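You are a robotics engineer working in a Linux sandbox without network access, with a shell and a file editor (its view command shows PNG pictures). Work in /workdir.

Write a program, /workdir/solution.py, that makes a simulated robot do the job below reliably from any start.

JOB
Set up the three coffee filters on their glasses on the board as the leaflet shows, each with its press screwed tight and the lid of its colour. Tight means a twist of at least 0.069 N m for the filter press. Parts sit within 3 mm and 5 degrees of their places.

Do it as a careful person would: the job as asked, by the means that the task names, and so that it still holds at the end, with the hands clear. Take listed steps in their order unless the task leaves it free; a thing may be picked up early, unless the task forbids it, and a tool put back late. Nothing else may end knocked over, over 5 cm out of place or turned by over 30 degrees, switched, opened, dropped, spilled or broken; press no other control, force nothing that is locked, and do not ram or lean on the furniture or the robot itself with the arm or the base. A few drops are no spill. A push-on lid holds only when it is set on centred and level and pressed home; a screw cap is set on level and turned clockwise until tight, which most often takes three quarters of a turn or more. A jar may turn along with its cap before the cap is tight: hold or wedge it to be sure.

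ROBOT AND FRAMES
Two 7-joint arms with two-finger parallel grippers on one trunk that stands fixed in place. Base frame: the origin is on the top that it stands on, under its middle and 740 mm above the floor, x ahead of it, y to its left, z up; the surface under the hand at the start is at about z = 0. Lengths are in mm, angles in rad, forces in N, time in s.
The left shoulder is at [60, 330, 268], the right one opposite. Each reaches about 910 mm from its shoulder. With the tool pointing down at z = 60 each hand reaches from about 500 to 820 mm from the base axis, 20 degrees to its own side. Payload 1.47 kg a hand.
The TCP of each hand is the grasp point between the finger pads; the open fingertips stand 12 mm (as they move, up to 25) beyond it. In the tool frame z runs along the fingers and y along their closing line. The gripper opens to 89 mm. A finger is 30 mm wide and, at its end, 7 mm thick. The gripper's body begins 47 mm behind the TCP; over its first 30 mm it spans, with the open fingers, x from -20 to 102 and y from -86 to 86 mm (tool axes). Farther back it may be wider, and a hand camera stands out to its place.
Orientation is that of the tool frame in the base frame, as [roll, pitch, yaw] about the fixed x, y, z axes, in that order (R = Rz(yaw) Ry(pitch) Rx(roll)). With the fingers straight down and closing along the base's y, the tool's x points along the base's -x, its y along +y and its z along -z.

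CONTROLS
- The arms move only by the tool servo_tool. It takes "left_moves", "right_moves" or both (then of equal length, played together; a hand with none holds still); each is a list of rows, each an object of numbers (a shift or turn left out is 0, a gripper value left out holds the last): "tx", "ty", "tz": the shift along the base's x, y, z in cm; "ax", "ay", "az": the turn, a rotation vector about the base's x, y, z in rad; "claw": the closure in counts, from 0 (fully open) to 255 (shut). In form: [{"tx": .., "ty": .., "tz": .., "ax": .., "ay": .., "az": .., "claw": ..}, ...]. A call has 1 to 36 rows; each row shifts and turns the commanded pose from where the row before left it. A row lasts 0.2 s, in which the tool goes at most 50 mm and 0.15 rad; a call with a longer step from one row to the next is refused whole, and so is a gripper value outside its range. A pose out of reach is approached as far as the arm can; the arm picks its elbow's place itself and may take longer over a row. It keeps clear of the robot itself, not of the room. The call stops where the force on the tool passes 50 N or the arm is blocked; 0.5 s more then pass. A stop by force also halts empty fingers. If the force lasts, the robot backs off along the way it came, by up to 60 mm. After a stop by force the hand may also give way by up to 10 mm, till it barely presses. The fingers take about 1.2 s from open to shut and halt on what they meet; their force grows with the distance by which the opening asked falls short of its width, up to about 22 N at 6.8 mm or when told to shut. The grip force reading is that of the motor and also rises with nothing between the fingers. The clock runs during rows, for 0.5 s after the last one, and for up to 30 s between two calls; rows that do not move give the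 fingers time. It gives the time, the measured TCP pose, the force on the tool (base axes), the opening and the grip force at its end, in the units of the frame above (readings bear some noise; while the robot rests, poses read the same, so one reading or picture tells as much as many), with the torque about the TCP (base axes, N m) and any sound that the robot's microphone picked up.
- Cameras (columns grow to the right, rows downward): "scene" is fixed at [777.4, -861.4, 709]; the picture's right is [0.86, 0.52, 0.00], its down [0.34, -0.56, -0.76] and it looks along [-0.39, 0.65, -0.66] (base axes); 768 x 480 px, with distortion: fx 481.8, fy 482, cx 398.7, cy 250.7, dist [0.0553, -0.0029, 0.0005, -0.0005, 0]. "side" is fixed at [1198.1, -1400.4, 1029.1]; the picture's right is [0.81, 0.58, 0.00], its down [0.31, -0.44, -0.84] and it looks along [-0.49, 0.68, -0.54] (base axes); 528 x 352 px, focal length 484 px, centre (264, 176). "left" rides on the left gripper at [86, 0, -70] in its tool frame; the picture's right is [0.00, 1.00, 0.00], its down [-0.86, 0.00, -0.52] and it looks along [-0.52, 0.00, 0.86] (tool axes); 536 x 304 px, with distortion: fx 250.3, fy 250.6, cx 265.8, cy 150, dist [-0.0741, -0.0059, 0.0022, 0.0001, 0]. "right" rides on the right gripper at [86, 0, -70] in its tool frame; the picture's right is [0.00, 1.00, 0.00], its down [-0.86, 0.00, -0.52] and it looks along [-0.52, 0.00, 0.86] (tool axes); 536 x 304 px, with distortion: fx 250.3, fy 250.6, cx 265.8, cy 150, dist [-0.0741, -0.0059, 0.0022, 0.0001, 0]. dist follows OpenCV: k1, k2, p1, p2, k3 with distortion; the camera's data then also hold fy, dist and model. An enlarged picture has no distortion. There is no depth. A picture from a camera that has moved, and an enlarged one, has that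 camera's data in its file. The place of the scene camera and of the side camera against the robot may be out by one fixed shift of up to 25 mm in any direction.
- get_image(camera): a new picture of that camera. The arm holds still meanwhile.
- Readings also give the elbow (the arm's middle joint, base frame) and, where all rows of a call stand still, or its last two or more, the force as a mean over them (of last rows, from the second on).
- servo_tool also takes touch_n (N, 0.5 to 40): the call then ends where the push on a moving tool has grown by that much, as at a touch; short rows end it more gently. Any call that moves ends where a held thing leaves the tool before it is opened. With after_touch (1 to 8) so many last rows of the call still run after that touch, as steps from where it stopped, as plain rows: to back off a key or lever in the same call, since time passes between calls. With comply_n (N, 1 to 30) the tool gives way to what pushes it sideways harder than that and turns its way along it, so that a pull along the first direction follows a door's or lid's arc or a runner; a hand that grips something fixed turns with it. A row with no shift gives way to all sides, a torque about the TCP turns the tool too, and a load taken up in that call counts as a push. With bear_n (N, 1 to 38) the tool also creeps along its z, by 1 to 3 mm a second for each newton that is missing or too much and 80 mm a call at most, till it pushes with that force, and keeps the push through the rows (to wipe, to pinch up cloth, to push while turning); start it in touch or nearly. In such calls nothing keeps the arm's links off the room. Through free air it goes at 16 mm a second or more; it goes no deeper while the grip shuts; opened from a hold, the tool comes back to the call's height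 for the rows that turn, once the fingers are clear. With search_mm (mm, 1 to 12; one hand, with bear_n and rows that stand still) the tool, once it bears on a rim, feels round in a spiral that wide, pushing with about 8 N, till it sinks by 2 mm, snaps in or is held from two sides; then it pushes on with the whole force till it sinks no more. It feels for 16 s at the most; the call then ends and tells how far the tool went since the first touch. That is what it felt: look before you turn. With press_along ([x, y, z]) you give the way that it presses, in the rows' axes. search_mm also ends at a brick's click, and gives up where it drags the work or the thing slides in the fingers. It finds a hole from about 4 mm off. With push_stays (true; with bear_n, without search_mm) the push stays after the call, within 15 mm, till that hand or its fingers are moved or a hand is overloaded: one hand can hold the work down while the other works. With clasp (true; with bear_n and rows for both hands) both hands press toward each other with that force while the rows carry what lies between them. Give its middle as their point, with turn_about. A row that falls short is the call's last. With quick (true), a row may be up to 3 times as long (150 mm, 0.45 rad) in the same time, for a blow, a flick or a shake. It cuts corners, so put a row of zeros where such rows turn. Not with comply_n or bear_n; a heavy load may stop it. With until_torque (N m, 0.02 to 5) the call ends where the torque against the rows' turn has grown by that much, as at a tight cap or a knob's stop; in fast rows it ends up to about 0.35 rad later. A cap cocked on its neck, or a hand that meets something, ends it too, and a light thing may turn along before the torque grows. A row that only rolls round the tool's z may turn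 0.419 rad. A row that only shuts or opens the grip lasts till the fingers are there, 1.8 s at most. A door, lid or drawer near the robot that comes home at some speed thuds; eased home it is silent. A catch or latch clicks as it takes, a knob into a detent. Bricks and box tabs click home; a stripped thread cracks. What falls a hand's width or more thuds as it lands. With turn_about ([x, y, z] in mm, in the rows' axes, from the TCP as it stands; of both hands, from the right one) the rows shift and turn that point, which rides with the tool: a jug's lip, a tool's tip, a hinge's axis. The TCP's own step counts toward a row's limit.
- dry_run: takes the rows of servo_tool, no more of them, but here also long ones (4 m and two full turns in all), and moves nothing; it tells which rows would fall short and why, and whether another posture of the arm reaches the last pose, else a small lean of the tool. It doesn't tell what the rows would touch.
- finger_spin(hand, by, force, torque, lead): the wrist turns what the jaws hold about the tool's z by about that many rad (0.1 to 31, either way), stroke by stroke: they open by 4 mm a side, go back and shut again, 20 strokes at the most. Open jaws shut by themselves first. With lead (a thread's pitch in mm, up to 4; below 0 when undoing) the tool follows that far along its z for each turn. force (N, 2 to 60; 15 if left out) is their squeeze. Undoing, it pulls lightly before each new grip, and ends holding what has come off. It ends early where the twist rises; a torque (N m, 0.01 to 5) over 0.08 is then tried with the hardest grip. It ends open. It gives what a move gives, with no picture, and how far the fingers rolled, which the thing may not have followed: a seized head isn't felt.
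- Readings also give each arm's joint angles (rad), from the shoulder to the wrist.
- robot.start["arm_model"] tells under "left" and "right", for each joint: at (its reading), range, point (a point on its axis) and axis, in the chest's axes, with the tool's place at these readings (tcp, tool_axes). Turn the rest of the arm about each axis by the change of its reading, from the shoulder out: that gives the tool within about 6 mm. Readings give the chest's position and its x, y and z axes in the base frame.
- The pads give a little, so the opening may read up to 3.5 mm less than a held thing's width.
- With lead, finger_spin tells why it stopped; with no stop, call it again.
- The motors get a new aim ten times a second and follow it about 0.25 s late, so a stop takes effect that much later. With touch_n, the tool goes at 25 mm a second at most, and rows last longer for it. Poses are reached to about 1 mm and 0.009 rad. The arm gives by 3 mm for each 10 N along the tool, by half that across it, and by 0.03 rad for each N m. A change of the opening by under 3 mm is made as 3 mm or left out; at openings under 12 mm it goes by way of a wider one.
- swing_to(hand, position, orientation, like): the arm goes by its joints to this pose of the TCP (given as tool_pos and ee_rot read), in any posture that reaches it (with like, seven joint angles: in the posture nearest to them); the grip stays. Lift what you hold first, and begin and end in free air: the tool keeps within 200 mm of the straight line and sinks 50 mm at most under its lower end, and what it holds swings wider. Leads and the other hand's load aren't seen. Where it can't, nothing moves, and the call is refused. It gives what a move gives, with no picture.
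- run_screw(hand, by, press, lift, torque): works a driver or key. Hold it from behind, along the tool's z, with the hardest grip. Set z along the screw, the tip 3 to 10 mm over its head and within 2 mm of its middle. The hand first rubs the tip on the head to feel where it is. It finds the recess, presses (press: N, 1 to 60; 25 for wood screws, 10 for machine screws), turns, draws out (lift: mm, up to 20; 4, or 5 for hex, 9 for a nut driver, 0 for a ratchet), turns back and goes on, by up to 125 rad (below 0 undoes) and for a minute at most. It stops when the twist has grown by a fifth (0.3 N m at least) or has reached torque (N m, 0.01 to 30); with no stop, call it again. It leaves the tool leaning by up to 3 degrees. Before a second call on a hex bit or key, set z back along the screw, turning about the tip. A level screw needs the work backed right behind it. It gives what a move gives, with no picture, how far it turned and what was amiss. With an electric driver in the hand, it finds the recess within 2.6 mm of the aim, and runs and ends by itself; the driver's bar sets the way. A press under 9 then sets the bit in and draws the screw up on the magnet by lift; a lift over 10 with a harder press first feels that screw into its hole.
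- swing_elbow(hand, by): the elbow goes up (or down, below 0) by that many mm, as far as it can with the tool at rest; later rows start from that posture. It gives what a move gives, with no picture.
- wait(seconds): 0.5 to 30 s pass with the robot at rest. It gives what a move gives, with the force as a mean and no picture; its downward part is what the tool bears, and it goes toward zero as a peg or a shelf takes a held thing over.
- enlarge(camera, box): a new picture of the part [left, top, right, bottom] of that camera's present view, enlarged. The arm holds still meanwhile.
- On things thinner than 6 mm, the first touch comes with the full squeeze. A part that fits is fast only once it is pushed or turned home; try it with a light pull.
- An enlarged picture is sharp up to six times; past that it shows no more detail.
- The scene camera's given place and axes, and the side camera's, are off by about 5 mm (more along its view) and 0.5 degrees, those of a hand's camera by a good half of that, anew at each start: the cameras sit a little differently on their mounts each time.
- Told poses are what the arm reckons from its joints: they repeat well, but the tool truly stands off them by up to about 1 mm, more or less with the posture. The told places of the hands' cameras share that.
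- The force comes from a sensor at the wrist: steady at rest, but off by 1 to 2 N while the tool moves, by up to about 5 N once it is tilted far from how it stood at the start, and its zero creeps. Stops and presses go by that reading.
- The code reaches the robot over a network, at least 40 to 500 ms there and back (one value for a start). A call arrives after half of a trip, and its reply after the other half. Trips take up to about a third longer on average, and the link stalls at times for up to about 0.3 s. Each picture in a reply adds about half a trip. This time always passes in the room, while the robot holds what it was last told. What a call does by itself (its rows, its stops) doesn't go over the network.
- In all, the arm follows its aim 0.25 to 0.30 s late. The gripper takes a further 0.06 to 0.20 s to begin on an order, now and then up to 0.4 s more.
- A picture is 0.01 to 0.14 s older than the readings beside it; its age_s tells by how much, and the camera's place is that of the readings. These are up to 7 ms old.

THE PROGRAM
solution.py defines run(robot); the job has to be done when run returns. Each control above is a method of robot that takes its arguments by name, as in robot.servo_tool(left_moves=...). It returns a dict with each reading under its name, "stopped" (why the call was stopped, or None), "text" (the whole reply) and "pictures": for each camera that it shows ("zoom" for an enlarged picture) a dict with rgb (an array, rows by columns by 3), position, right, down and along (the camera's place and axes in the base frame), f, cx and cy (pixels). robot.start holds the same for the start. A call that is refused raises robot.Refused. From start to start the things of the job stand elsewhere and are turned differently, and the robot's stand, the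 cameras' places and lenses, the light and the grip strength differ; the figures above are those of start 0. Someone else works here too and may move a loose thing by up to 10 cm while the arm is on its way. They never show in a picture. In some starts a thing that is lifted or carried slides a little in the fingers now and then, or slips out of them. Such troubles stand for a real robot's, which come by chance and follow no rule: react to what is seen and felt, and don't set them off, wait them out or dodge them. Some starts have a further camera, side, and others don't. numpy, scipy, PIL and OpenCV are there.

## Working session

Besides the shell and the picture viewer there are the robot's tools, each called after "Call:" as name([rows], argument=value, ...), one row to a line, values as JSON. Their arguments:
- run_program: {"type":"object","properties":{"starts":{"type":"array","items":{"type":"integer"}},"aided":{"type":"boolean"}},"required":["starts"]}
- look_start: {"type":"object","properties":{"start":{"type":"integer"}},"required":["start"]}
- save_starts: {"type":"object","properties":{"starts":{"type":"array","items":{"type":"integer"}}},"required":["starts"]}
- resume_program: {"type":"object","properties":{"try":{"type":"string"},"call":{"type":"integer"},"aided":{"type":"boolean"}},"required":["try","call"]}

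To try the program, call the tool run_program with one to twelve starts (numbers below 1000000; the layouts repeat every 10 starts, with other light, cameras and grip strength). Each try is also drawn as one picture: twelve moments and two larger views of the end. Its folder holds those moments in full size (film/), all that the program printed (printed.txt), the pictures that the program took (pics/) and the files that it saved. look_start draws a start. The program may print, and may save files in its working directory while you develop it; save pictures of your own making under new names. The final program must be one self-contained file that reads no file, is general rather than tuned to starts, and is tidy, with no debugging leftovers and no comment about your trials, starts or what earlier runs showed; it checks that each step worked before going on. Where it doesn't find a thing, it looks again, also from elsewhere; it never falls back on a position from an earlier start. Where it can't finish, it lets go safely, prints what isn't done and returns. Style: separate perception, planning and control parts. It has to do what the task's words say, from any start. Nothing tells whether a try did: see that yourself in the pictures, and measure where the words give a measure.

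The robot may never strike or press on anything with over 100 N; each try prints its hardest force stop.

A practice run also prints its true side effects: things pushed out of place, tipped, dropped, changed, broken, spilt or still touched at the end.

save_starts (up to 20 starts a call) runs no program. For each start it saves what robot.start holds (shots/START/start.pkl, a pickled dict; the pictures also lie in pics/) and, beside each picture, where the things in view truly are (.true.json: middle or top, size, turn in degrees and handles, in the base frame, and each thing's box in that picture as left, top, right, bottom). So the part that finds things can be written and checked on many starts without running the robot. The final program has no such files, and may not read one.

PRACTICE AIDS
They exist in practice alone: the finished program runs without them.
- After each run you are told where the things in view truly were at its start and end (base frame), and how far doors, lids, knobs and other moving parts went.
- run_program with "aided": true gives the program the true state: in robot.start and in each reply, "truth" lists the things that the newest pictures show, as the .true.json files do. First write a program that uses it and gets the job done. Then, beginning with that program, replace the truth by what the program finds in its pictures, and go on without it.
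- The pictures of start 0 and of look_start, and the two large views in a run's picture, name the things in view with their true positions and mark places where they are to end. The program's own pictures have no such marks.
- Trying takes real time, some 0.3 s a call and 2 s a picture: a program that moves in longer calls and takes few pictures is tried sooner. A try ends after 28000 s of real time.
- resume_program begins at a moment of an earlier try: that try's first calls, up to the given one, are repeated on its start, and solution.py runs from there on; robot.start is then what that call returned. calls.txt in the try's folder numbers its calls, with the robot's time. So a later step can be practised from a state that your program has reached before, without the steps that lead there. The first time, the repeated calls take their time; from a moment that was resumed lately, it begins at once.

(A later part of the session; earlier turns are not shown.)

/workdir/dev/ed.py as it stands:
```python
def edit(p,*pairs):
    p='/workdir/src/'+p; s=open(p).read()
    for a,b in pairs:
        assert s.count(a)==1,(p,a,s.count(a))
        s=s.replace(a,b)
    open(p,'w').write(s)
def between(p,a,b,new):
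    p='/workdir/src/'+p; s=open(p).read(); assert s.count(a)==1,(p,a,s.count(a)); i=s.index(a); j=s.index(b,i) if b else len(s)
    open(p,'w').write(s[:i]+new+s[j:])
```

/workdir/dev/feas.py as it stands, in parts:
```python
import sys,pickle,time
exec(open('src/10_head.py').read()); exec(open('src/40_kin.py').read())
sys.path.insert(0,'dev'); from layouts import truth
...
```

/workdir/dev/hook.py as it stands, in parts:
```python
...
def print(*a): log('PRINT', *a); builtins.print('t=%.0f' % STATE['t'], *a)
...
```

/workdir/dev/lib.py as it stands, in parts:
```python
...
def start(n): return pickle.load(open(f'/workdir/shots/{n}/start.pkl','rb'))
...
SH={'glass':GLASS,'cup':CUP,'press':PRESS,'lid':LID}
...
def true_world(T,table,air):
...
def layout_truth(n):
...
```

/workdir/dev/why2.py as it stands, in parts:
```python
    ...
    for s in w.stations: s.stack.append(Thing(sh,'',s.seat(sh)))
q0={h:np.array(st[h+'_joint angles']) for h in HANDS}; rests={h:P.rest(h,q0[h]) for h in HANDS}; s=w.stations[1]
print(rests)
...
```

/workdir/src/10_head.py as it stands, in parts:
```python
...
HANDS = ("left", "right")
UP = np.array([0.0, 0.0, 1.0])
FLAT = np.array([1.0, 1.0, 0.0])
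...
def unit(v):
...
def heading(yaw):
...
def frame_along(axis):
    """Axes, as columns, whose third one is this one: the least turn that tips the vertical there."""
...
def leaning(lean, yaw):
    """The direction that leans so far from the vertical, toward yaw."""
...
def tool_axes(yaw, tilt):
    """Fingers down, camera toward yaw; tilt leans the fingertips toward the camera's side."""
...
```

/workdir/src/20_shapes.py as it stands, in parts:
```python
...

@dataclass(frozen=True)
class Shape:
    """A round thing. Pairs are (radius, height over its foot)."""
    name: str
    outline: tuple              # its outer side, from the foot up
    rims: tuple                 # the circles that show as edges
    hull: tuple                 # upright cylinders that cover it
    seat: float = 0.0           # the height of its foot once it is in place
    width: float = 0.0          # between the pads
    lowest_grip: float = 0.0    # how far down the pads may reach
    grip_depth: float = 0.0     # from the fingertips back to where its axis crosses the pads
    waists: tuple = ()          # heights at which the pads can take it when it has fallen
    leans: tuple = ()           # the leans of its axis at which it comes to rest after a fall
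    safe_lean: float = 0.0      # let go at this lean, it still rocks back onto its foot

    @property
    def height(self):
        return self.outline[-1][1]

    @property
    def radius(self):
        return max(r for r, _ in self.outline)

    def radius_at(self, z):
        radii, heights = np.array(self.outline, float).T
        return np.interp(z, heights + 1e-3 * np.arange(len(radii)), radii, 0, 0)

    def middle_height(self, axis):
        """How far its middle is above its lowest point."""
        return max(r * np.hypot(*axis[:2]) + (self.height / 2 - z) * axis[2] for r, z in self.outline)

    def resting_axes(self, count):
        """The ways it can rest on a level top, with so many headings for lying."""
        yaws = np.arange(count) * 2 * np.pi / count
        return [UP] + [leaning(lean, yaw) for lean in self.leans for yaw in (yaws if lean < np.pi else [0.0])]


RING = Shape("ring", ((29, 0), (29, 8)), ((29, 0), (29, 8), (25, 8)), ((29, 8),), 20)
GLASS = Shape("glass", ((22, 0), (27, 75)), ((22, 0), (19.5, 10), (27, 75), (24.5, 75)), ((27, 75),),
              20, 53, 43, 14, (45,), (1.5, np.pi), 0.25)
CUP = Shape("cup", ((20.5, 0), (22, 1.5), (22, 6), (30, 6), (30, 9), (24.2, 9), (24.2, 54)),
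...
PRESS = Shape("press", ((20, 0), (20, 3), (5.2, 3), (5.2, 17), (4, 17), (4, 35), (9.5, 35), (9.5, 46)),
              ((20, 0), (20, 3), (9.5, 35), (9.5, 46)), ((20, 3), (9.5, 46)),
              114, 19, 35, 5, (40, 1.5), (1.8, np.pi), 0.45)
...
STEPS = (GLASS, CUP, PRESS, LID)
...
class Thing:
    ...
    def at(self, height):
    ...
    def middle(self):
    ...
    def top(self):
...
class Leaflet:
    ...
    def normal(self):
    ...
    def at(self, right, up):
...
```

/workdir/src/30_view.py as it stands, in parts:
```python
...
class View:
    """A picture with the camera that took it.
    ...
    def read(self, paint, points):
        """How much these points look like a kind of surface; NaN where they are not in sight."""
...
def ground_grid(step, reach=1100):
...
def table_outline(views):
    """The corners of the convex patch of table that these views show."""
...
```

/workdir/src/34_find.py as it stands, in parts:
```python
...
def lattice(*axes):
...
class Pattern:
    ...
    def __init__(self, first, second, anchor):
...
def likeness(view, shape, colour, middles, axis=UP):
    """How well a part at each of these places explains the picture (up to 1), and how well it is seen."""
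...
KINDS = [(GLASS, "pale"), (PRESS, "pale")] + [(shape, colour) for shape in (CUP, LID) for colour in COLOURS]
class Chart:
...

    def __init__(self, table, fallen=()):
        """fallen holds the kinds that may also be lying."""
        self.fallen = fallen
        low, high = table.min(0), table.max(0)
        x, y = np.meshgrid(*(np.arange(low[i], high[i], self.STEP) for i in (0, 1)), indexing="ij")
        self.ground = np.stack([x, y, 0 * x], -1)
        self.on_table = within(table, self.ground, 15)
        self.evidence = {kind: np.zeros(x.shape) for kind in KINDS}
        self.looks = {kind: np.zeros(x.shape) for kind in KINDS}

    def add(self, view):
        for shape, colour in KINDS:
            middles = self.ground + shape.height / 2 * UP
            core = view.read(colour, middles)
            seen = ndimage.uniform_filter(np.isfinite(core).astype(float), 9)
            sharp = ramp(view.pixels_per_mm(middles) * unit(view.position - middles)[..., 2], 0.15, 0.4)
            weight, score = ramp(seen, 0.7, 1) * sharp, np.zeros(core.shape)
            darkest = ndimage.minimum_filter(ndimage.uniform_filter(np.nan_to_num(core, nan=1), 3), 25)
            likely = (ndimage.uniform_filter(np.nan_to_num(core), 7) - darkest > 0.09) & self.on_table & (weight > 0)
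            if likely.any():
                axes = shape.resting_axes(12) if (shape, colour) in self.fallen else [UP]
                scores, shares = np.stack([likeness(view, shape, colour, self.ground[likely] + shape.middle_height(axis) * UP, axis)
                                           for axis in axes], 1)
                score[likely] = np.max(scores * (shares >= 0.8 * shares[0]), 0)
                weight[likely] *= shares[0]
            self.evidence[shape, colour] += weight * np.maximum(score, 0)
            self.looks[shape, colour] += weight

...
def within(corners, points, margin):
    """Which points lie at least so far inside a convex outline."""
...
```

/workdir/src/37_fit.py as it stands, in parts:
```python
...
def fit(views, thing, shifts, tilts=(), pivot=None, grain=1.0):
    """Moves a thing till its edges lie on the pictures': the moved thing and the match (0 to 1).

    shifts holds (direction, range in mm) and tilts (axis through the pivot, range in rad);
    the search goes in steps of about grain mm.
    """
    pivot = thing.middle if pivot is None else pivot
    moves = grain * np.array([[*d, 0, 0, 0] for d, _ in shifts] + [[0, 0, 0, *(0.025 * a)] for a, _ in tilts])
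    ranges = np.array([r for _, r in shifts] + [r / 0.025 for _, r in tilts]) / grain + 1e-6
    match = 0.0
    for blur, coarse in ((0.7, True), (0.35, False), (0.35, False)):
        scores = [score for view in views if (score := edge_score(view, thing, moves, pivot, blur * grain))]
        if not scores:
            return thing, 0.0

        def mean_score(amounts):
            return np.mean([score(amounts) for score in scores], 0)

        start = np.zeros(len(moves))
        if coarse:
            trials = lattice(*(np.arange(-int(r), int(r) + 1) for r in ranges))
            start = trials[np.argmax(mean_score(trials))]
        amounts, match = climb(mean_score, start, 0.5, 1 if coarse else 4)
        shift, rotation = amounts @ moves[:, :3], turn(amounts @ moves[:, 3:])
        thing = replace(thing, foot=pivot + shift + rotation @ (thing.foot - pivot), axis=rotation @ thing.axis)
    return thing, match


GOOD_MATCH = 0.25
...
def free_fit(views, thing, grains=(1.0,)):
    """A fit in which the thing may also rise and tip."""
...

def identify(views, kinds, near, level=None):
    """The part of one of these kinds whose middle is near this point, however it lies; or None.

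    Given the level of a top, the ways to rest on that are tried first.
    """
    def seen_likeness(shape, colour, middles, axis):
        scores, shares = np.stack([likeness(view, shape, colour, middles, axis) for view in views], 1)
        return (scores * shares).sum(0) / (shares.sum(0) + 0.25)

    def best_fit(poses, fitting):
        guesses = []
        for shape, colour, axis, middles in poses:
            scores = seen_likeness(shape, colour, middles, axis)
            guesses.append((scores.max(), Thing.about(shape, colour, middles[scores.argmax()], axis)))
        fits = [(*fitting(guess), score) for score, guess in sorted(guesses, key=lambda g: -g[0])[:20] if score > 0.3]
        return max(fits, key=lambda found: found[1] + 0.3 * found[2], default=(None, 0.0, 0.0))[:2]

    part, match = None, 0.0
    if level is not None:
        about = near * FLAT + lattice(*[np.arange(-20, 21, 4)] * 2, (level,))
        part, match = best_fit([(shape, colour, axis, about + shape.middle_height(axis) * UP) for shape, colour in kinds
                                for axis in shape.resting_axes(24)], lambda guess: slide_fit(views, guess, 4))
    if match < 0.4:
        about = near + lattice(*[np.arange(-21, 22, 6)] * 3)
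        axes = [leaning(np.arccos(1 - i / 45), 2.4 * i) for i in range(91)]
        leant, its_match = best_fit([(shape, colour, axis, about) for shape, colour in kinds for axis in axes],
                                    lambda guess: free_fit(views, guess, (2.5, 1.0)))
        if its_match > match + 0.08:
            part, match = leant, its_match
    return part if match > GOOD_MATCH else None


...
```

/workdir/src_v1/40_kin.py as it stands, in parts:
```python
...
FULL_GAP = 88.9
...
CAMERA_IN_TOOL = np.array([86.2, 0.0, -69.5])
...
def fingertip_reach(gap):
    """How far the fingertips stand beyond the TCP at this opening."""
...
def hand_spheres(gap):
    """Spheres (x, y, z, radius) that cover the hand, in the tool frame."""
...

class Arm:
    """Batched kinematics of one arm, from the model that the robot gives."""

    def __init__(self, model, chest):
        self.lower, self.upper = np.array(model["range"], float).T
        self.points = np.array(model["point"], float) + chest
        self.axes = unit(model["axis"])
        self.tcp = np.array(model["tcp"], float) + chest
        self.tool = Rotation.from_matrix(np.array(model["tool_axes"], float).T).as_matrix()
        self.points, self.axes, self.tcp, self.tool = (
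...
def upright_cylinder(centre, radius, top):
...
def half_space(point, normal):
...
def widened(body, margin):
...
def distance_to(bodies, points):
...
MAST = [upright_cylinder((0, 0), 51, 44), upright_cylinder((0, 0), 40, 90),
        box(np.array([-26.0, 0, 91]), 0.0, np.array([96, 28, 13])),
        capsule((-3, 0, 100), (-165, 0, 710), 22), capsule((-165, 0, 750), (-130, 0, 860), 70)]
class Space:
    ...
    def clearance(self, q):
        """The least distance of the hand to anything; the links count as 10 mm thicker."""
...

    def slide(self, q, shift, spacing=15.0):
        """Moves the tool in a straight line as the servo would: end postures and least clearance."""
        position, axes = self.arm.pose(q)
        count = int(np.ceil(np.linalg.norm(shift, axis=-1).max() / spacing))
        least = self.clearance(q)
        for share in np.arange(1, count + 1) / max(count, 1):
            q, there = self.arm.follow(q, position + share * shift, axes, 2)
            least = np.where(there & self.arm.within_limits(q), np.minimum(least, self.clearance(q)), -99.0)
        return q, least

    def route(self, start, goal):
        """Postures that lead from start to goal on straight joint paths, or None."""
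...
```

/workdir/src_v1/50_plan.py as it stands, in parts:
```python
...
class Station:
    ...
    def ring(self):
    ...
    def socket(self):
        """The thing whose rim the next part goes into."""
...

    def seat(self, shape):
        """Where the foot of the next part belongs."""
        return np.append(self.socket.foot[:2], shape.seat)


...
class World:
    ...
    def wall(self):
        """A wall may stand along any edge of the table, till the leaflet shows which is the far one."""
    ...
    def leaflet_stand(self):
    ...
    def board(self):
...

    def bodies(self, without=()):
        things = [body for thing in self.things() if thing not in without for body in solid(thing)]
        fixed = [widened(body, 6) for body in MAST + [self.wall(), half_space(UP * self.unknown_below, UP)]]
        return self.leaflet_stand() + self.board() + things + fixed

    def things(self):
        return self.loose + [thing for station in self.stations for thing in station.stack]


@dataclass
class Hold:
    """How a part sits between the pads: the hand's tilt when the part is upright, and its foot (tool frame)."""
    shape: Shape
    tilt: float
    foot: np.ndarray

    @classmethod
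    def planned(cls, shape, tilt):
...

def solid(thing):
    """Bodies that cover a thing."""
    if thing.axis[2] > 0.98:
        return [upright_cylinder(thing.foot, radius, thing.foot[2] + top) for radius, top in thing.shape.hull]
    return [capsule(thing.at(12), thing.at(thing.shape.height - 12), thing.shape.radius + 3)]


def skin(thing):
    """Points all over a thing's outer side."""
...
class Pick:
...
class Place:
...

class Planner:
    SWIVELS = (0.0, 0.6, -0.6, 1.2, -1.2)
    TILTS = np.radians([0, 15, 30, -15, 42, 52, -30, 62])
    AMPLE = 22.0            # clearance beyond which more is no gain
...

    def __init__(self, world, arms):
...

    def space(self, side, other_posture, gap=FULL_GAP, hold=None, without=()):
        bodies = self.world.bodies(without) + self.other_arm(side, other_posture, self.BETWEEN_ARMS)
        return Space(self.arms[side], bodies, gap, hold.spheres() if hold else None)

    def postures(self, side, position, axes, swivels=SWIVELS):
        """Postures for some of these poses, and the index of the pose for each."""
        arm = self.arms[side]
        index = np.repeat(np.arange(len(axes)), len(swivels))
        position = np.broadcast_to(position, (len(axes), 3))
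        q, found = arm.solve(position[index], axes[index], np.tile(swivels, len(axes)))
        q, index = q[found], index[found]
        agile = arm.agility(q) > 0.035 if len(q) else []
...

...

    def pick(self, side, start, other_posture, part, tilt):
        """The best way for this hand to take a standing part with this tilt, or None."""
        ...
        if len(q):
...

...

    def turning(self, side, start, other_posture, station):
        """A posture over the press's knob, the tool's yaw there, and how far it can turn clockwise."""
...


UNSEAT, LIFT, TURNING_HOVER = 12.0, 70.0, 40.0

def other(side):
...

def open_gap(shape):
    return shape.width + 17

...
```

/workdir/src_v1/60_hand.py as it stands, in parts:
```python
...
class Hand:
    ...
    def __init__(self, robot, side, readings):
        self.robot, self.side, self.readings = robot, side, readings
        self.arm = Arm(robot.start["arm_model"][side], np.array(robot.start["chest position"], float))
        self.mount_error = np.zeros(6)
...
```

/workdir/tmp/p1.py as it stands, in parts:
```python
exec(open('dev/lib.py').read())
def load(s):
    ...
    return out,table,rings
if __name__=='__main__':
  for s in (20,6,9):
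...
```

```bash
cd /workdir && cat > tmp/e.py <<'EOF'
import sys; sys.path.insert(0,'dev')
from ed import *
edit('20_shapes.py',('''    @property
    def standing(self):
        return self.lean < 0.1
''','''    @property
    def standing(self):
        return self.lean < 0.1

    @property
    def level(self):
        """The height of its lowest point."""
        return self.middle[2] - self.shape.middle_height(self.axis)

    @property
    def kind(self):
        return self.shape, self.colour
'''))
edit('37_fit.py',('''        return max(fits, key=lambda found: found[1] + 0.3 * found[2], default=(None, 0.0, 0.0))[:2]
''','''        fits = [found for found in fits if found[0].level > -5]
        return max(fits, key=lambda found: found[1] + 0.3 * found[2], default=(None, 0.0, 0.0))[:2]
'''),('''            scores = seen_likeness(shape, colour, middles, axis)
''','''            scores = seen_likeness(shape, colour, middles, axis) * (middles[:, 2] > shape.middle_height(axis) - 4)
'''),('np.arange(-21, 22, 6)] * 3','np.arange(-24, 25, 6)] * 3'),
('''def identify(''','''def sits(views, thing):
    """Whether a thing stands just where it should."""
    found, match = free_fit(views, thing, (1.5, 1.0))
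    return match > GOOD_MATCH and found.lean < 0.07 and np.all(np.abs(found.middle - thing.middle) < 3.5)


def identify('''))
edit('34_find.py',('''    def __init__(self, table, fallen=()):
        """fallen holds the kinds that may also be lying."""''','''    def __init__(self, table, level, fallen=()):
        """level gives the height of the top at points of the table; fallen holds the kinds that may be lying."""'''),
('''        self.ground = np.stack([x, y, 0 * x], -1)
''','''        self.ground = np.stack([x, y, 0 * x], -1)
        self.ground[..., 2] = level(self.ground)
'''),
('''                scores, shares = np.stack([likeness(view, shape, colour, self.ground[likely] + shape.middle_height(axis) * UP, axis)
                                           for axis in axes], 1)
''','''                spots = self.ground[likely]
                scores, shares = np.stack([likeness(view, shape, colour, spots + shape.middle_height(axis) * UP, axis)
                                           for axis in axes], 1)
'''))
edit('40_kin.py',('''class Arm:
''','''def hand_height(gap, position, axes):
    """How far the hand is above the table; all but the fingers count as thicker."""
    spheres = hand_spheres(gap)
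    radii = spheres[:, 3] + 6 * (spheres[:, 2] < -60)
    return (position[..., 2:] + axes[..., 2, :] @ spheres[:, :3].T - radii).min(-1)


class Arm:
'''),('''    def slide(self, q, shift''','''    def hand_clearance(self, position, axes):
        centres = position[:, None] + self.tool[:, :3] @ axes.transpose(0, 2, 1)
        return (distance_to(self.bodies, centres) - self.tool[:, 3]).min(1)

    def slide(self, q, shift'''))
edit('50_plan.py',
('''    def seat(self, shape):
        """Where the foot of the next part belongs."""
        return np.append(self.socket.foot[:2], shape.seat)
''','''    def wanted(self):
        """The kinds of the parts that it still lacks, the next one first."""
        return [(shape, self.colour if (shape, self.colour) in KINDS else "pale")
                for shape in STEPS if not self.holds(shape)]

    def seat(self, shape):
        """Where the foot of the next part belongs."""
        return np.append(self.socket.foot[:2], shape.seat)

    def take_off(self, thing):
        """Notes that this part, with all that was on it, no longer sits here."""
        del self.stack[self.stack.index(thing):]
        if not self.holds(PRESS):
            self.tight, self.turned, self.sunk = False, 0.0, 0.0
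'''),
('''    def bodies(self, without=()):
        things = [body for thing in self.things() if thing not in without for body in solid(thing)]
        fixed = [widened(body, 6) for body in MAST + [self.wall(), half_space(UP * self.unknown_below, UP)]]
        return self.leaflet_stand() + self.board() + things + fixed
''','''    def level(self, points):
        """The height of the top, table or board, under these points."""
        return RING.seat * (distance_to(self.board(), points * FLAT) < 0)

    def bodies(self, without=(), floor=True):
        things = [body for thing in self.things() if thing not in without for body in solid(thing)]
        fixed = MAST + [self.wall()] + [half_space(UP * self.unknown_below, UP)] * floor
        return self.leaflet_stand() + self.board() + things + [widened(body, 6) for body in fixed]
'''),
('''        return self.loose + [thing for station in self.stations for thing in station.stack]
''','''        return self.loose + [thing for station in self.stations for thing in station.stack]

    def missing(self):
        """How many parts of each kind are neither in place nor known to be anywhere else."""
        wanted = Counter(kind for station in self.stations for kind in station.wanted())
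        return wanted - Counter(part.kind for part in self.loose)

    def table_points(self, margin):
        ground = ground_grid(30).reshape(-1, 3)
        return ground[within(self.table, ground, margin)]
'''))
between('50_plan.py','@dataclass\nclass Hold','def solid','''@dataclass
class Hold:
    """How a part sits between the pads: the hand's tilt when the part is upright, and its foot (tool frame)."""
    shape: Shape
    width: float
    tilt: float
    foot: np.ndarray

    @classmethod
    def from_above(cls, shape, tilt):
        """The part's axis crosses the pads near their lowest corner, which stays at its lowest grip."""
        up = np.array([np.sin(tilt), 0, -np.cos(tilt)])
        tip = fingertip_reach(shape.width)
        aside = -np.tanh(tilt / 0.3) * (7 if shape.grip_depth < 10 else 0)
        crossing = np.array([aside, 0, tip - shape.grip_depth])
        corner = np.array([-15 * np.sign(tilt), 0, tip])
        return cls(shape, shape.width, tilt, crossing - up * ((crossing - corner) @ up + shape.lowest_grip))

    @classmethod
    def at_waist(cls, shape, tilt, waist, aside):
        """The part's axis crosses the pads at a waist; None if they would meet a wider place first."""
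        up, across = np.array([[np.sin(tilt), 0, -np.cos(tilt)], [np.cos(tilt), 0, np.sin(tilt)]])
        width = 2 * shape.radius_at(waist)
        tip = fingertip_reach(width)
        foot = np.array([aside, 0, tip - min(shape.grip_depth + 1, 9)]) - waist * up
        pads = lattice(np.arange(-17, 18), (0,), tip + 2 - np.arange(60)) - foot
        widest = 2 * np.sqrt(np.max(shape.radius_at(pads @ up) ** 2 - (pads @ across) ** 2))
        return cls(shape, widest, tilt, foot) if widest < width + 4.5 else None

    def seen_as(self, thing, position, axes):
        x, _, z = thing.axis @ axes
        return replace(self, tilt=np.arctan2(x, -z), foot=(thing.foot - position) @ axes)

    @property
    def axis(self):
        return np.array([np.sin(self.tilt), 0, -np.cos(self.tilt)])

    @property
    def open_gap(self):
        return self.width + 17

    @property
    def release_gap(self):
        return self.width + 14

    @property
    def standoff(self):
        """How far back along its fingers the hand must be for the fingertips to be clear of the part."""
        points = skin(self.thing())
        return fingertip_reach(self.open_gap) - points[np.abs(points[:, 0]) < 20, 2].min() + 8

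    def tool_pose(self, foot, yaw, axis=UP):
        """Where the tool is when the part has this foot and axis; yaw goes round that axis."""
        axes = frame_along(axis) @ tool_axes(yaw + np.arctan2(axis[1], axis[0]), self.tilt)
        return foot - axes @ self.foot, axes

    def thing(self, position=np.zeros(3), axes=np.eye(3)):
        return Thing(self.shape, "", position + axes @ self.foot, axes @ self.axis)

    def spheres(self):
        points = skin(self.thing())
        return np.column_stack([points, np.full(len(points), 3.0)])

    def ways_down(self):
        """How the part can be let go over a bare table, to stand or else to lie; the cheapest way first.

        Each way is its cost, whether the part will stand, the hand's tilt and the height of the part's middle.
        """
        shape, ways = self.shape, []
        for rest, slack in ((0, shape.safe_lean), (shape.leans[0], 0.35), (-shape.leans[0], 0.35)):
            for share in (0, -0.5, 0.5, -1, 1):
                tilt = self.tilt + rest + share * slack
                axes = tool_axes(0, tilt)
                resting = shape.middle_height(axes @ self.axis)
                drop = max(5 - hand_height(self.width, resting * UP - axes @ self.thing().middle, axes), 0)
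                if abs(tilt) < 1.1 and drop < 10:
                    cost = 30 * (rest != 0) + 8 * abs(share) + 0.7 * drop + 6 * abs(tilt)
                    ways.append((cost, rest == 0, tilt, resting + drop))
        return sorted(ways)


''')
edit('50_plan.py',('''class Planner:
''','''@dataclass
class Lay:
    spot: np.ndarray
    position: np.ndarray    # the tool's pose when it lets go
    axes: np.ndarray
    posture: np.ndarray     # from where the hand goes straight down to that pose
    merit: float


class Planner:
'''),
('''    def space(self, side, other_posture, gap=FULL_GAP, hold=None, without=()):
        bodies = self.world.bodies(without) +''','''    def space(self, side, other_posture, gap=FULL_GAP, hold=None, without=(), floor=True):
        bodies = self.world.bodies(without, floor) +'''))
between('50_plan.py','    def pick(self','    def turning','''    def pick(self, side, start, other_posture, part, hold):
        """The best way for this hand to take a part in this hold, or None."""
        yaws = np.radians(np.arange(0, 360, 12))
        position, axes = hold.tool_pose(part.foot, yaws, part.axis)
        space = self.space(side, other_posture, hold.open_gap, without=[part], floor=False)
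        height = np.minimum(*(hand_height(gap, position, axes) for gap in (hold.width, hold.open_gap)))
        slant = np.arccos(np.clip(-axes[:, 2, 2], -1, 1))
        free = np.nonzero((height > 3) & (slant < 1.15) & (space.hand_clearance(position, axes) >= self.LEAST))[0]
        q, which = self.postures(side, position[free], axes[free])
        if not len(q):
            return None
        which = free[which]
        fingers = axes[which, :, 2]
        backed, room = space.slide(q, -(hold.standoff + 35) * fingers)
        lifts = np.stack([np.broadcast_to(LIFT * UP, fingers.shape), -LIFT * fingers])
        path = skin(part) + UNSEAT * UP + np.linspace(0, 1, 7)[:, None, None, None, None] * lifts[:, :, None]
        loaded = distance_to(space.bodies, path).min((0, 3))
        lifted, lift_room = map(np.stack, zip(*(space.slide(q, UNSEAT * UP + lift, 25) for lift in lifts)))
        lift_room = np.where(loaded >= min(loaded[:, 0].max() - 1, 5), lift_room, -99) + [[0.5], [0]]
        room = np.minimum.reduce([room, lift_room.max(0), 3 * (height[which] - 2)])
        merit = self.merit(room, backed, start) - 6 * slant[which] - 12 * np.abs(axes[which, 2, 1])
        best = np.argmax(merit)
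        if merit[best] == -np.inf:
            return None
        way = lift_room[:, best].argmax(), best
        return Pick(side, part, hold, yaws[which[best]], backed[best], lifts[way], lifted[way], merit[best])

    def place(self, side, start, other_posture, hold, station, without=()):
        """The best way to set the held part on this station, or None."""
        yaws, seat = np.radians(np.arange(0, 360, 12)), station.seat(hold.shape)
        q, which = self.postures(side, *hold.tool_pose(seat, yaws))
        space = self.space(side, other_posture, hold.release_gap, without=[*station.stack, *without])
        if len(q):
            free = space.clearance(q) >= self.LEAST
            q, which = q[free], which[free]
        if not len(q):
            return None
        hover = max(max(thing.top[2] for thing in self.world.things() if thing not in without) + 28, seat[2] + 60)
        q, room = space.slide(q, (hover - seat[2]) * UP, 20)
        camera = (CAMERA_IN_TOOL - hold.foot) @ tool_axes(0, hold.tilt).T + hover * UP
        sight = tool_axes(0, hold.tilt) @ [-np.sin(0.25), 0, np.cos(0.25)]
        aside = np.clip(camera[0] + sight[0] / sight[2] * (station.stack[-1].top[2] - camera[2]), 0, 110)
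        q, more_room = space.slide(q, -aside * heading(yaws[which]), 25)
        loaded = self.space(side, other_posture, hold.width, hold, without).clearance(q)
        merit = self.merit(np.minimum.reduce([room, more_room, loaded]), q, start) - 6 * abs(hold.tilt)
        best = np.argmax(merit)
        return Place(yaws[which[best]], q[best], hover, merit[best]) if merit[best] > -np.inf else None

    def free_spots(self, side, without):
        """A few roomy spots of the table, not far from the board and handy for both arms."""
        ground = self.world.table_points(80)
        room = distance_to(self.world.bodies(without, floor=False), ground + 15 * UP)
        merit = np.minimum(room, 130) - 0.05 * np.linalg.norm(ground - self.world.stations[1].ring.foot, axis=1)
        for arm, weight in ((self.arms[side], 0.5), (self.arms[other(side)], 0.15)):
            merit -= weight * np.maximum(np.abs(np.linalg.norm((ground - arm.shoulder) * FLAT, axis=1) - 500) - 80, 0)
        spots = []
        for i in np.argsort(-merit):
            if room[i] > 55 and len(spots) < 3 and all(np.linalg.norm(ground[i] - spot) > 110 for spot in spots):
                spots.append(ground[i])
        return np.reshape(spots, (-1, 3))

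    def lay(self, side, start, other_posture, hold, without=()):
        """The best way to set the held part down on a free spot, or None.

        If it has to lie, it is left with its top toward the shoulder, as it can then be stood up.
        """
        spots, best = self.free_spots(side, without), None
        index, yaws = lattice(np.arange(len(spots)), np.arange(18) * np.pi / 9).T
        spots = spots[index.astype(int)]
        space = self.space(side, other_posture, hold.release_gap, without=without, floor=False)
        loaded = self.space(side, other_posture, hold.width, hold, without, floor=False)
        for cost, stands, tilt, height in hold.ways_down():
            if best and best.merit > self.AMPLE - cost - 5:
                break
            axes = tool_axes(yaws, tilt)
            position = spots + height * UP - axes @ hold.thing().middle
            q, which = self.postures(side, position, axes, (0.0, 0.7, -0.7))
            if not len(q):
                continue
            above, room = loaded.slide(q, LAY_HOVER * UP, 30)
            _, room_back = space.slide(q, -hold.standoff * axes[which, :, 2] + 10 * UP, 20)
            inward = np.sum(axes @ hold.axis * unit((self.arms[side].shoulder - spots) * FLAT), 1)[which]
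            merit = self.merit(np.minimum(room, room_back), above, start) - cost - (not stands) * 10 * (1 - inward)
            i = np.argmax(merit)
            if merit[i] > (best.merit if best else -np.inf):
                best = Lay(spots[which[i]], position[which[i]], axes[which[i]], above[i], merit[i])
        return best

    def transfer(self, moves, starts, rests, busy):
        """Of these (part, station) pairs, the one to do next and its pick; or None.

        starts and rests give each arm's present and resting posture; busy is the arm that worked last.
        """
        best, best_merit = None, -np.inf
        for part, station in moves:
            for tilt in self.TILTS:
                for side in (busy, other(busy)):
                    penalty = 2 * (side != busy) + 15 * self.failures[side, tilt]
                    if self.AMPLE - 6 * abs(tilt) - penalty - 3 <= best_merit:
                        continue
                    pick = self.pick(side, starts[side], rests[other(side)], part, Hold.from_above(part.shape, tilt))
                    place = pick and self.place(side, pick.lifted, rests[other(side)], pick.hold, station, [part])
                    merit = min(pick.merit, place.merit) - penalty if place else -np.inf
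                    if merit > best_merit:
                        merit -= 0.5 * self.detours(starts[side], rests[other(side)], pick, place.posture)
                    if merit > best_merit:
                        best, best_merit = (pick, station), merit
            if best_merit > 8:
                break
        return best

    def holds_for(self, part):
        """The holds in which a part may be taken and set down again, with the cost of setting it down."""
        shape = part.shape
        holds = [Hold.from_above(shape, tilt) for tilt in self.TILTS if part.lean < 0.8]
        if not part.standing:
            tilts = [tilt for tilt in np.radians(np.arange(-175, 180, 10)) if abs(abs(tilt) - part.lean) < 1.15]
            holds += [Hold.at_waist(shape, *choice) for choice in lattice(tilts, shape.waists, (-8, 0, 8))]
        costed = [(ways[0][0], hold) for hold in holds if hold and (ways := hold.ways_down())]
        return sorted(costed, key=lambda entry: entry[0])

    def relocation(self, part, starts, rests):
        """The best pick after which a part can be set down on a free spot, or None."""
        picks = []
        for cost, hold in self.holds_for(part):
            for side in HANDS:
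                penalty = 15 * self.failures[side, hold.tilt]
                if pick := self.pick(side, starts[side], rests[other(side)], part, hold):
                    picks.append((pick.merit - penalty + self.AMPLE - cost, pick.merit - penalty, pick))
        best, best_merit = None, -np.inf
        for hope, merit, pick in sorted(picks, key=lambda entry: -entry[0]):
            if hope - 5 <= best_merit:
                break
            side = pick.side
            lay = self.lay(side, pick.lifted, rests[other(side)], pick.hold, [part])
            merit += lay.merit if lay else -np.inf
            if merit > best_merit:
                merit -= 0.5 * self.detours(starts[side], rests[other(side)], pick, lay.posture)
            if merit > best_merit:
                best, best_merit = pick, merit
        return best

    def detours(self, start, other_posture, pick, goal):
        """How many corners the ways to the part and on to a goal have."""
        empty = self.space(pick.side, other_posture, pick.hold.open_gap)
        loaded = self.space(pick.side, other_posture, pick.hold.width, pick.hold, [pick.part])
        there = empty.route(start, pick.posture)
        on = there and loaded.route(pick.lifted, goal)
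        return len(there + on) - 2 if on else np.inf

''')
between('50_plan.py','def open_gap(shape)',None,'')
edit('50_plan.py',('UNSEAT, LIFT, TURNING_HOVER = 12.0, 70.0, 40.0','UNSEAT, LIFT, LAY_HOVER, TURNING_HOVER = 12.0, 70.0, 90.0, 40.0'),
('''        arm = self.arms[side]
        index = np.repeat(np.arange(len(axes)), len(swivels))
''','''        arm = self.arms[side]
        index = np.repeat(np.arange(len(axes)), len(swivels))
        if not len(index):
            return np.zeros((0, 7)), index
'''))
EOF
python3 tmp/e.py && tail -12 src/50_plan.py
cat > dev/fallen.py <<'EOF'
exec(open('dev/lib.py').read())
shape=SH[sys.argv[1]]; N=int(sys.argv[2]); mode=sys.argv[3] if len(sys.argv)>3 else 'free'; lean=shape.leans[-1 if mode=='inv' else 0]
rng=np.random.default_rng(1); res=[]
def surface(g):
    z=np.linspace(0.2,g.shape.height-.2,40); around=heading(np.arange(24)*np.pi/12)@frame_along(g.axis).T
    return (g.at(z)[:,None]+g.shape.radius_at(z)[:,None,None]*around).reshape(-1,3)
def scenario(n,it):
    st=start(n); arms={h:Arm(st['arm_model'][h],np.array([0,0,268.])) for h in HANDS}
    table=table_outline([View(p) for p in st['pictures'].values()])
    w=true_world(layout_truth(n),table,np.zeros((1,3))); P=Planner(w,arms)
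    for sh in STEPS[:STEPS.index(shape)]:
        w.loose=[p for p in w.loose if p.shape is not sh]
        for s in w.stations: s.stack.append(Thing(sh,'',s.seat(sh)))
    q={h:np.array(st[h+'_joint angles']) for h in HANDS}; rests={h:P.rest(h,q[h]) for h in HANDS}
    c=[p for p in w.loose if p.shape is shape]; g=c[it%len(c)]; f0=g.foot.copy()
    B=w.bodies([g],floor=False)+[upright_cylinder(a.shoulder,64,335) for a in arms.values()]
    while True:
        g.axis=leaning(lean,rng.uniform(-np.pi,np.pi) if lean<3 else 0)
        m=f0+rng.uniform(0,1)**2*(w.stations[1].ring.foot*FLAT-f0)+rng.normal(0,50,3)*FLAT+shape.middle_height(g.axis)*UP
        g.foot=m-shape.height/2*g.axis; d=distance_to(B,surface(g)).min()
        if d>0 and (mode!='touch' or d<2) and within(table,m,20): break
    return w,P,g,rests,d
if __name__=='__main__':
  for n in range(10):
    for it in range(N):
        w,P,g,rests,d=scenario(n,it)
        t=time.time(); r=P.relocation(g,rests,rests); s=''
        if r:
            L=P.lay(r.side,r.lifted,rests[other(r.side)],r.hold,[g]); ax=r.hold.tool_pose(g.foot,r.yaw,g.axis)[1]; fl=np.degrees(np.arccos((L.axes@r.hold.axis)[2]))
            s='%s t %4.0f w %.0f hand %3.0f roll %3.0f merit %3.0f | lay lean %3.0f hand %3.0f drop %.0f merit %3.0f %s'%(r.side[0],np.degrees(r.hold.tilt),r.hold.width,np.degrees(np.arcsin(ax[2,0])),np.degrees(np.arcsin(ax[2,1])),r.merit,fl,np.degrees(np.arcsin(L.axes[2,0])),r.hold.thing(L.position,L.axes).level,L.merit,L.spot[:2])
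        res.append(0 if not r else 1 if fl>45 else 2)
        print(n,g.middle[:2].round(),'gap %3.0f'%d,s or 'FAIL','t %.1f'%(time.time()-t),flush=True)
  print(shape.name,mode,'fail/lie/stand',np.bincount(res,minlength=3))
EOF
(python3 dev/fallen.py cup 1 > tmp/a.txt 2>&1 &  python3 dev/fallen.py lid 1 > tmp/b.txt 2>&1; wait); cat tmp/a.txt tmp/b.txt
```

```text
UNSEAT, LIFT, LAY_HOVER, TURNING_HOVER = 12.0, 70.0, 90.0, 40.0


def other(side):
    return HANDS[side == HANDS[0]]


def travel(start, q):
    return np.abs((q - start) * JOINT_WEIGHTS).max(-1)


0 [ 595. -406.] gap  68 r t   85 w 48 hand -12 roll  -0 merit  19 | lay lean  24 hand  61 drop 0 merit   6 [ 470. -170.] t 9.3
1 [185. -24.] gap  32 r t   85 w 60 hand -12 roll -12 merit  16 | lay lean  24 hand  61 drop -0 merit   7 [170. 220.] t 12.8
2 [ 190. -129.] gap  17 r t   85 w 60 hand -12 roll -12 merit   9 | lay lean  24 hand  61 drop 6 merit   2 [500. 160.] t 10.2
3 [202. -80.] gap  15 l t   85 w 48 hand -12 roll  -0 merit  14 | lay lean  24 hand  61 drop -0 merit   7 [590. 190.] t 10.3
4 [ 220. -135.] gap  25 l t   75 w 48 hand -21 roll  12 merit   7 | lay lean  12 hand  63 drop 0 merit  10 [590. 220.] t 11.7
5 [ 223. -182.] gap  21 l t  -75 w 48 hand  22 roll  -0 merit  17 | lay lean  24 hand -51 drop 0 merit   7 [620. 250.] t 8.1
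6 [245. 165.] gap  12 l t  -95 w 60 hand   2 roll  -0 merit  19 | lay lean  97 hand   2 drop 0 merit -10 [-250.   40.] t 41.3
7 [314. -51.] gap  17 r t   75 w 48 hand -22 roll  -0 merit  18 | lay lean  12 hand  63 drop 0 merit  10 [ 470. -260.] t 8.2
8 [222.  37.] gap  43 r t   75 w 48 hand -22 roll  -0 merit  18 | lay lean  12 hand  63 drop 0 merit   9 [-220.   70.] t 20.9
9 [ 430. -481.] gap   3 r t  -95 w 60 hand   2 roll  -0 merit  20 | lay lean  97 hand   2 drop 0 merit  -9 [440. -20.] t 5.7
cup free fail/lie/stand [0 2 8]
0 [ 132. -166.] gap  38 r t   85 w 52 hand -38 roll  -0 merit  15 | lay lean  32 hand  53 drop 4 merit   4 [ 620. -350.] t 6.5
1 [607. -95.] gap  70 l t  125 w 52 hand   2 roll  -0 merit  21 | lay lean 123 hand   2 drop 0 merit -13 [470. 220.] t 8.2
2 [704. 146.] gap  83 l t  -65 w 52 hand  58 roll  -0 merit  14 | lay lean  32 hand -33 drop 2 merit   9 [500. 280.] t 6.5
3 [651. 145.] gap  56 l t  -65 w 52 hand  58 roll  -0 merit  15 | lay lean  32 hand -33 drop 2 merit   9 [470. 220.] t 7.5
4 [579. 179.] gap  69 l t -125 w 52 hand  -2 roll  -0 merit  20 | lay lean 123 hand  -2 drop 0 merit -10 [590. 220.] t 7.4
5 [562.  73.] gap  25 r t -125 w 52 hand  -2 roll  -0 merit  21 | lay lean 123 hand  -2 drop 0 merit -10 [320. 130.] t 5.8
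6 [294. 425.] gap  41 l t  115 w 52 hand  -8 roll  -0 merit  20 | lay lean 123 hand  -8 drop 0 merit -14 [ 140. -140.] t 17.9
7 [517. 437.] gap  76 l t  -65 w 52 hand  58 roll  -0 merit  13 | lay lean  32 hand -33 drop 2 merit   7 [230. -80.] t 6.6
8 [400. 330.] gap  27 l t -125 w 52 hand   0 roll  20 merit  13 | lay lean 123 hand  -2 drop 0 merit -13 [ 170. -110.] t 9.8
9 [ 233. -143.] gap  24 l t -115 w 52 hand   9 roll -20 merit  11 | lay lean 123 hand   8 drop 0 merit -11 [410. 100.] t 6.5
lid free fail/lie/stand [0 6 4]
```

```bash
cd /workdir && cat > tmp/e.py <<'EOF'
import sys; sys.path.insert(0,'dev')
from ed import *
between('50_plan.py','''        picks = []
        for cost, hold in self.holds_for''','    def detours','''        best, best_merit = None, -np.inf
        for cost, hold in self.holds_for(part):
            for side in HANDS:
                penalty, hope = 15 * self.failures[side, hold.tilt], self.AMPLE - cost - 5
                if self.AMPLE - 5 - penalty + hope <= best_merit:
                    continue
                pick = self.pick(side, starts[side], rests[other(side)], part, hold)
                if not pick or pick.merit - penalty + hope <= best_merit:
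                    continue
                lay = self.lay(side, pick.lifted, rests[other(side)], hold, [part])
                merit = pick.merit + lay.merit - penalty if lay else -np.inf
                if merit > best_merit:
                    merit -= 0.5 * self.detours(starts[side], rests[other(side)], pick, lay.posture)
                if merit > best_merit:
                    best, best_merit = pick, merit
        return best

''')
edit('50_plan.py',('''        merit = np.minimum(room, 130) - 0.05 * np.linalg.norm(ground - self.world.stations[1].ring.foot, axis=1)
''','''        away = np.linalg.norm(ground - self.world.stations[1].ring.foot, axis=1)
        merit = np.minimum(room, 130) - 0.05 * away - 0.3 * np.maximum(200 - ground[:, 0], 0)
'''))
EOF
python3 tmp/e.py; (for a in "glass 2 touch" "cup 2 touch" "cup 1 inv" "glass 1 inv"; do python3 dev/fallen.py $a; done > tmp/a.txt 2>&1 &  for a in "press 2 touch" "lid 2 touch" "press 1 inv"; do python3 dev/fallen.py $a; done > tmp/b.txt 2>&1; wait); grep -h "FAIL\|fail\|Error" tmp/a.txt tmp/b.txt; grep -B5 "glass touch\|cup inv" tmp/a.txt;  grep -B6 "press touch\|press inv" tmp/b.txt
```

```text
0 [231.  70.] gap   0 FAIL t 0.5
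9 [406. -64.] gap   0 FAIL t 0.5
glass touch fail/lie/stand [ 2  2 16]
1 [88. 23.] gap   0 FAIL t 0.8
cup touch fail/lie/stand [ 1  4 15]
cup inv fail/lie/stand [ 0 10  0]
glass inv fail/lie/stand [ 0 10  0]
5 [  5. -69.] gap   0 FAIL t 0.9
press touch fail/lie/stand [ 1  4 15]
lid touch fail/lie/stand [ 0  8 12]
press inv fail/lie/stand [ 0 10  0]
7 [564. 249.] gap   1 l t   65 w 54 hand -20 roll  12 merit  -8 | lay lean   7 hand  58 drop 0 merit  11 [380. 610.] t 1.8
8 [556. 351.] gap   1 l t   55 w 52 hand -28 roll -24 merit -14 | lay lean   0 hand  55 drop -0 merit  15 [410.  70.] t 3.1
8 [684. 389.] gap   1 l t   55 w 52 hand -30 roll  12 merit  -6 | lay lean   0 hand  55 drop -0 merit  15 [ 290. -200.] t 2.9
9 [ 415. -120.] gap   1 r t  -45 w 52 hand  40 roll -12 merit  -3 | lay lean   0 hand -45 drop 0 merit  16 [ 440. -140.] t 3.8
9 [406. -64.] gap   0 FAIL t 0.5
glass touch fail/lie/stand [ 2  2 16]
--
5 [ 157. -118.] gap  14 l t -135 w 60 hand  45 roll  -0 merit  16 | lay lean  97 hand -38 drop -0 merit -13 [500. 310.] t 4.5
6 [163.  99.] gap  10 l t  155 w 60 hand -25 roll  -0 merit  16 | lay lean 107 hand  48 drop 0 merit -23 [590. 400.] t 21.2
7 [ 233. -133.] gap  78 l t -135 w 60 hand  45 roll  -0 merit  15 | lay lean  97 hand -38 drop -0 merit -14 [380. 610.] t 15.2
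8 [183. -29.] gap  66 l t -115 w 60 hand  65 roll  -0 merit  12 | lay lean  97 hand -18 drop -0 merit -11 [230. -20.] t 2.5
9 [ 394. -452.] gap  12 r t -135 w 60 hand  45 roll   0 merit  15 | lay lean  97 hand -38 drop -0 merit -15 [290.  70.] t 4.5
cup inv fail/lie/stand [ 0 10  0]
7 [138.  57.] gap   1 r t   85 w 40 hand -18 roll -12 merit  -8 | lay lean  26 hand  59 drop 3 merit   5 [ 470. -260.] t 4.3
7 [242.  65.] gap   2 r t -105 w 40 hand  -2 roll  -0 merit  20 | lay lean 103 hand  -2 drop 0 merit -10 [260. -80.] t 1.9
8 [214. 135.] gap   2 r t  -55 w 19 hand  48 roll  -0 merit  -8 | lay lean  13 hand -42 drop -0 merit  13 [320.  10.] t 9.7
8 [177.  77.] gap   1 r t   85 w 40 hand -18 roll  -0 merit   1 | lay lean  26 hand  59 drop 3 merit   5 [320.  10.] t 2.7
9 [ 264. -502.] gap   1 r t   85 w 40 hand -18 roll -12 merit  -6 | lay lean  26 hand  59 drop 3 merit   4 [440. -20.] t 3.3
9 [ 282. -355.] gap   2 r t   75 w 19 hand -28 roll  -0 merit   1 | lay lean  13 hand  62 drop -0 merit  10 [440. -20.] t 2.5
press touch fail/lie/stand [ 1  4 15]
--
4 [181. 108.] gap  42 l t -115 w 40 hand  65 roll  -0 merit  12 | lay lean 103 hand -12 drop 0 merit -11 [590. 220.] t 4.1
5 [172.  43.] gap  61 l t -115 w 40 hand  65 roll  -0 merit  12 | lay lean 103 hand -12 drop 0 merit -11 [500. 310.] t 4.5
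6 [251. 199.] gap   5 l t  155 w 40 hand -25 roll  -0 merit  17 | lay lean 103 hand  52 drop 0 merit -22 [590. 400.] t 19.6
7 [168.  69.] gap   2 r t -145 w 40 hand  35 roll   0 merit  17 | lay lean 113 hand -32 drop 0 merit -20 [260. -80.] t 16.4
8 [164. 134.] gap  56 r t -125 w 40 hand  55 roll   0 merit  15 | lay lean 103 hand -22 drop 0 merit -12 [320.  10.] t 3.7
9 [ 376. -381.] gap  38 r t -135 w 40 hand  45 roll   0 merit  15 | lay lean 103 hand -32 drop 0 merit -14 [440. -20.] t 2.3
press inv fail/lie/stand [ 0 10  0]
```

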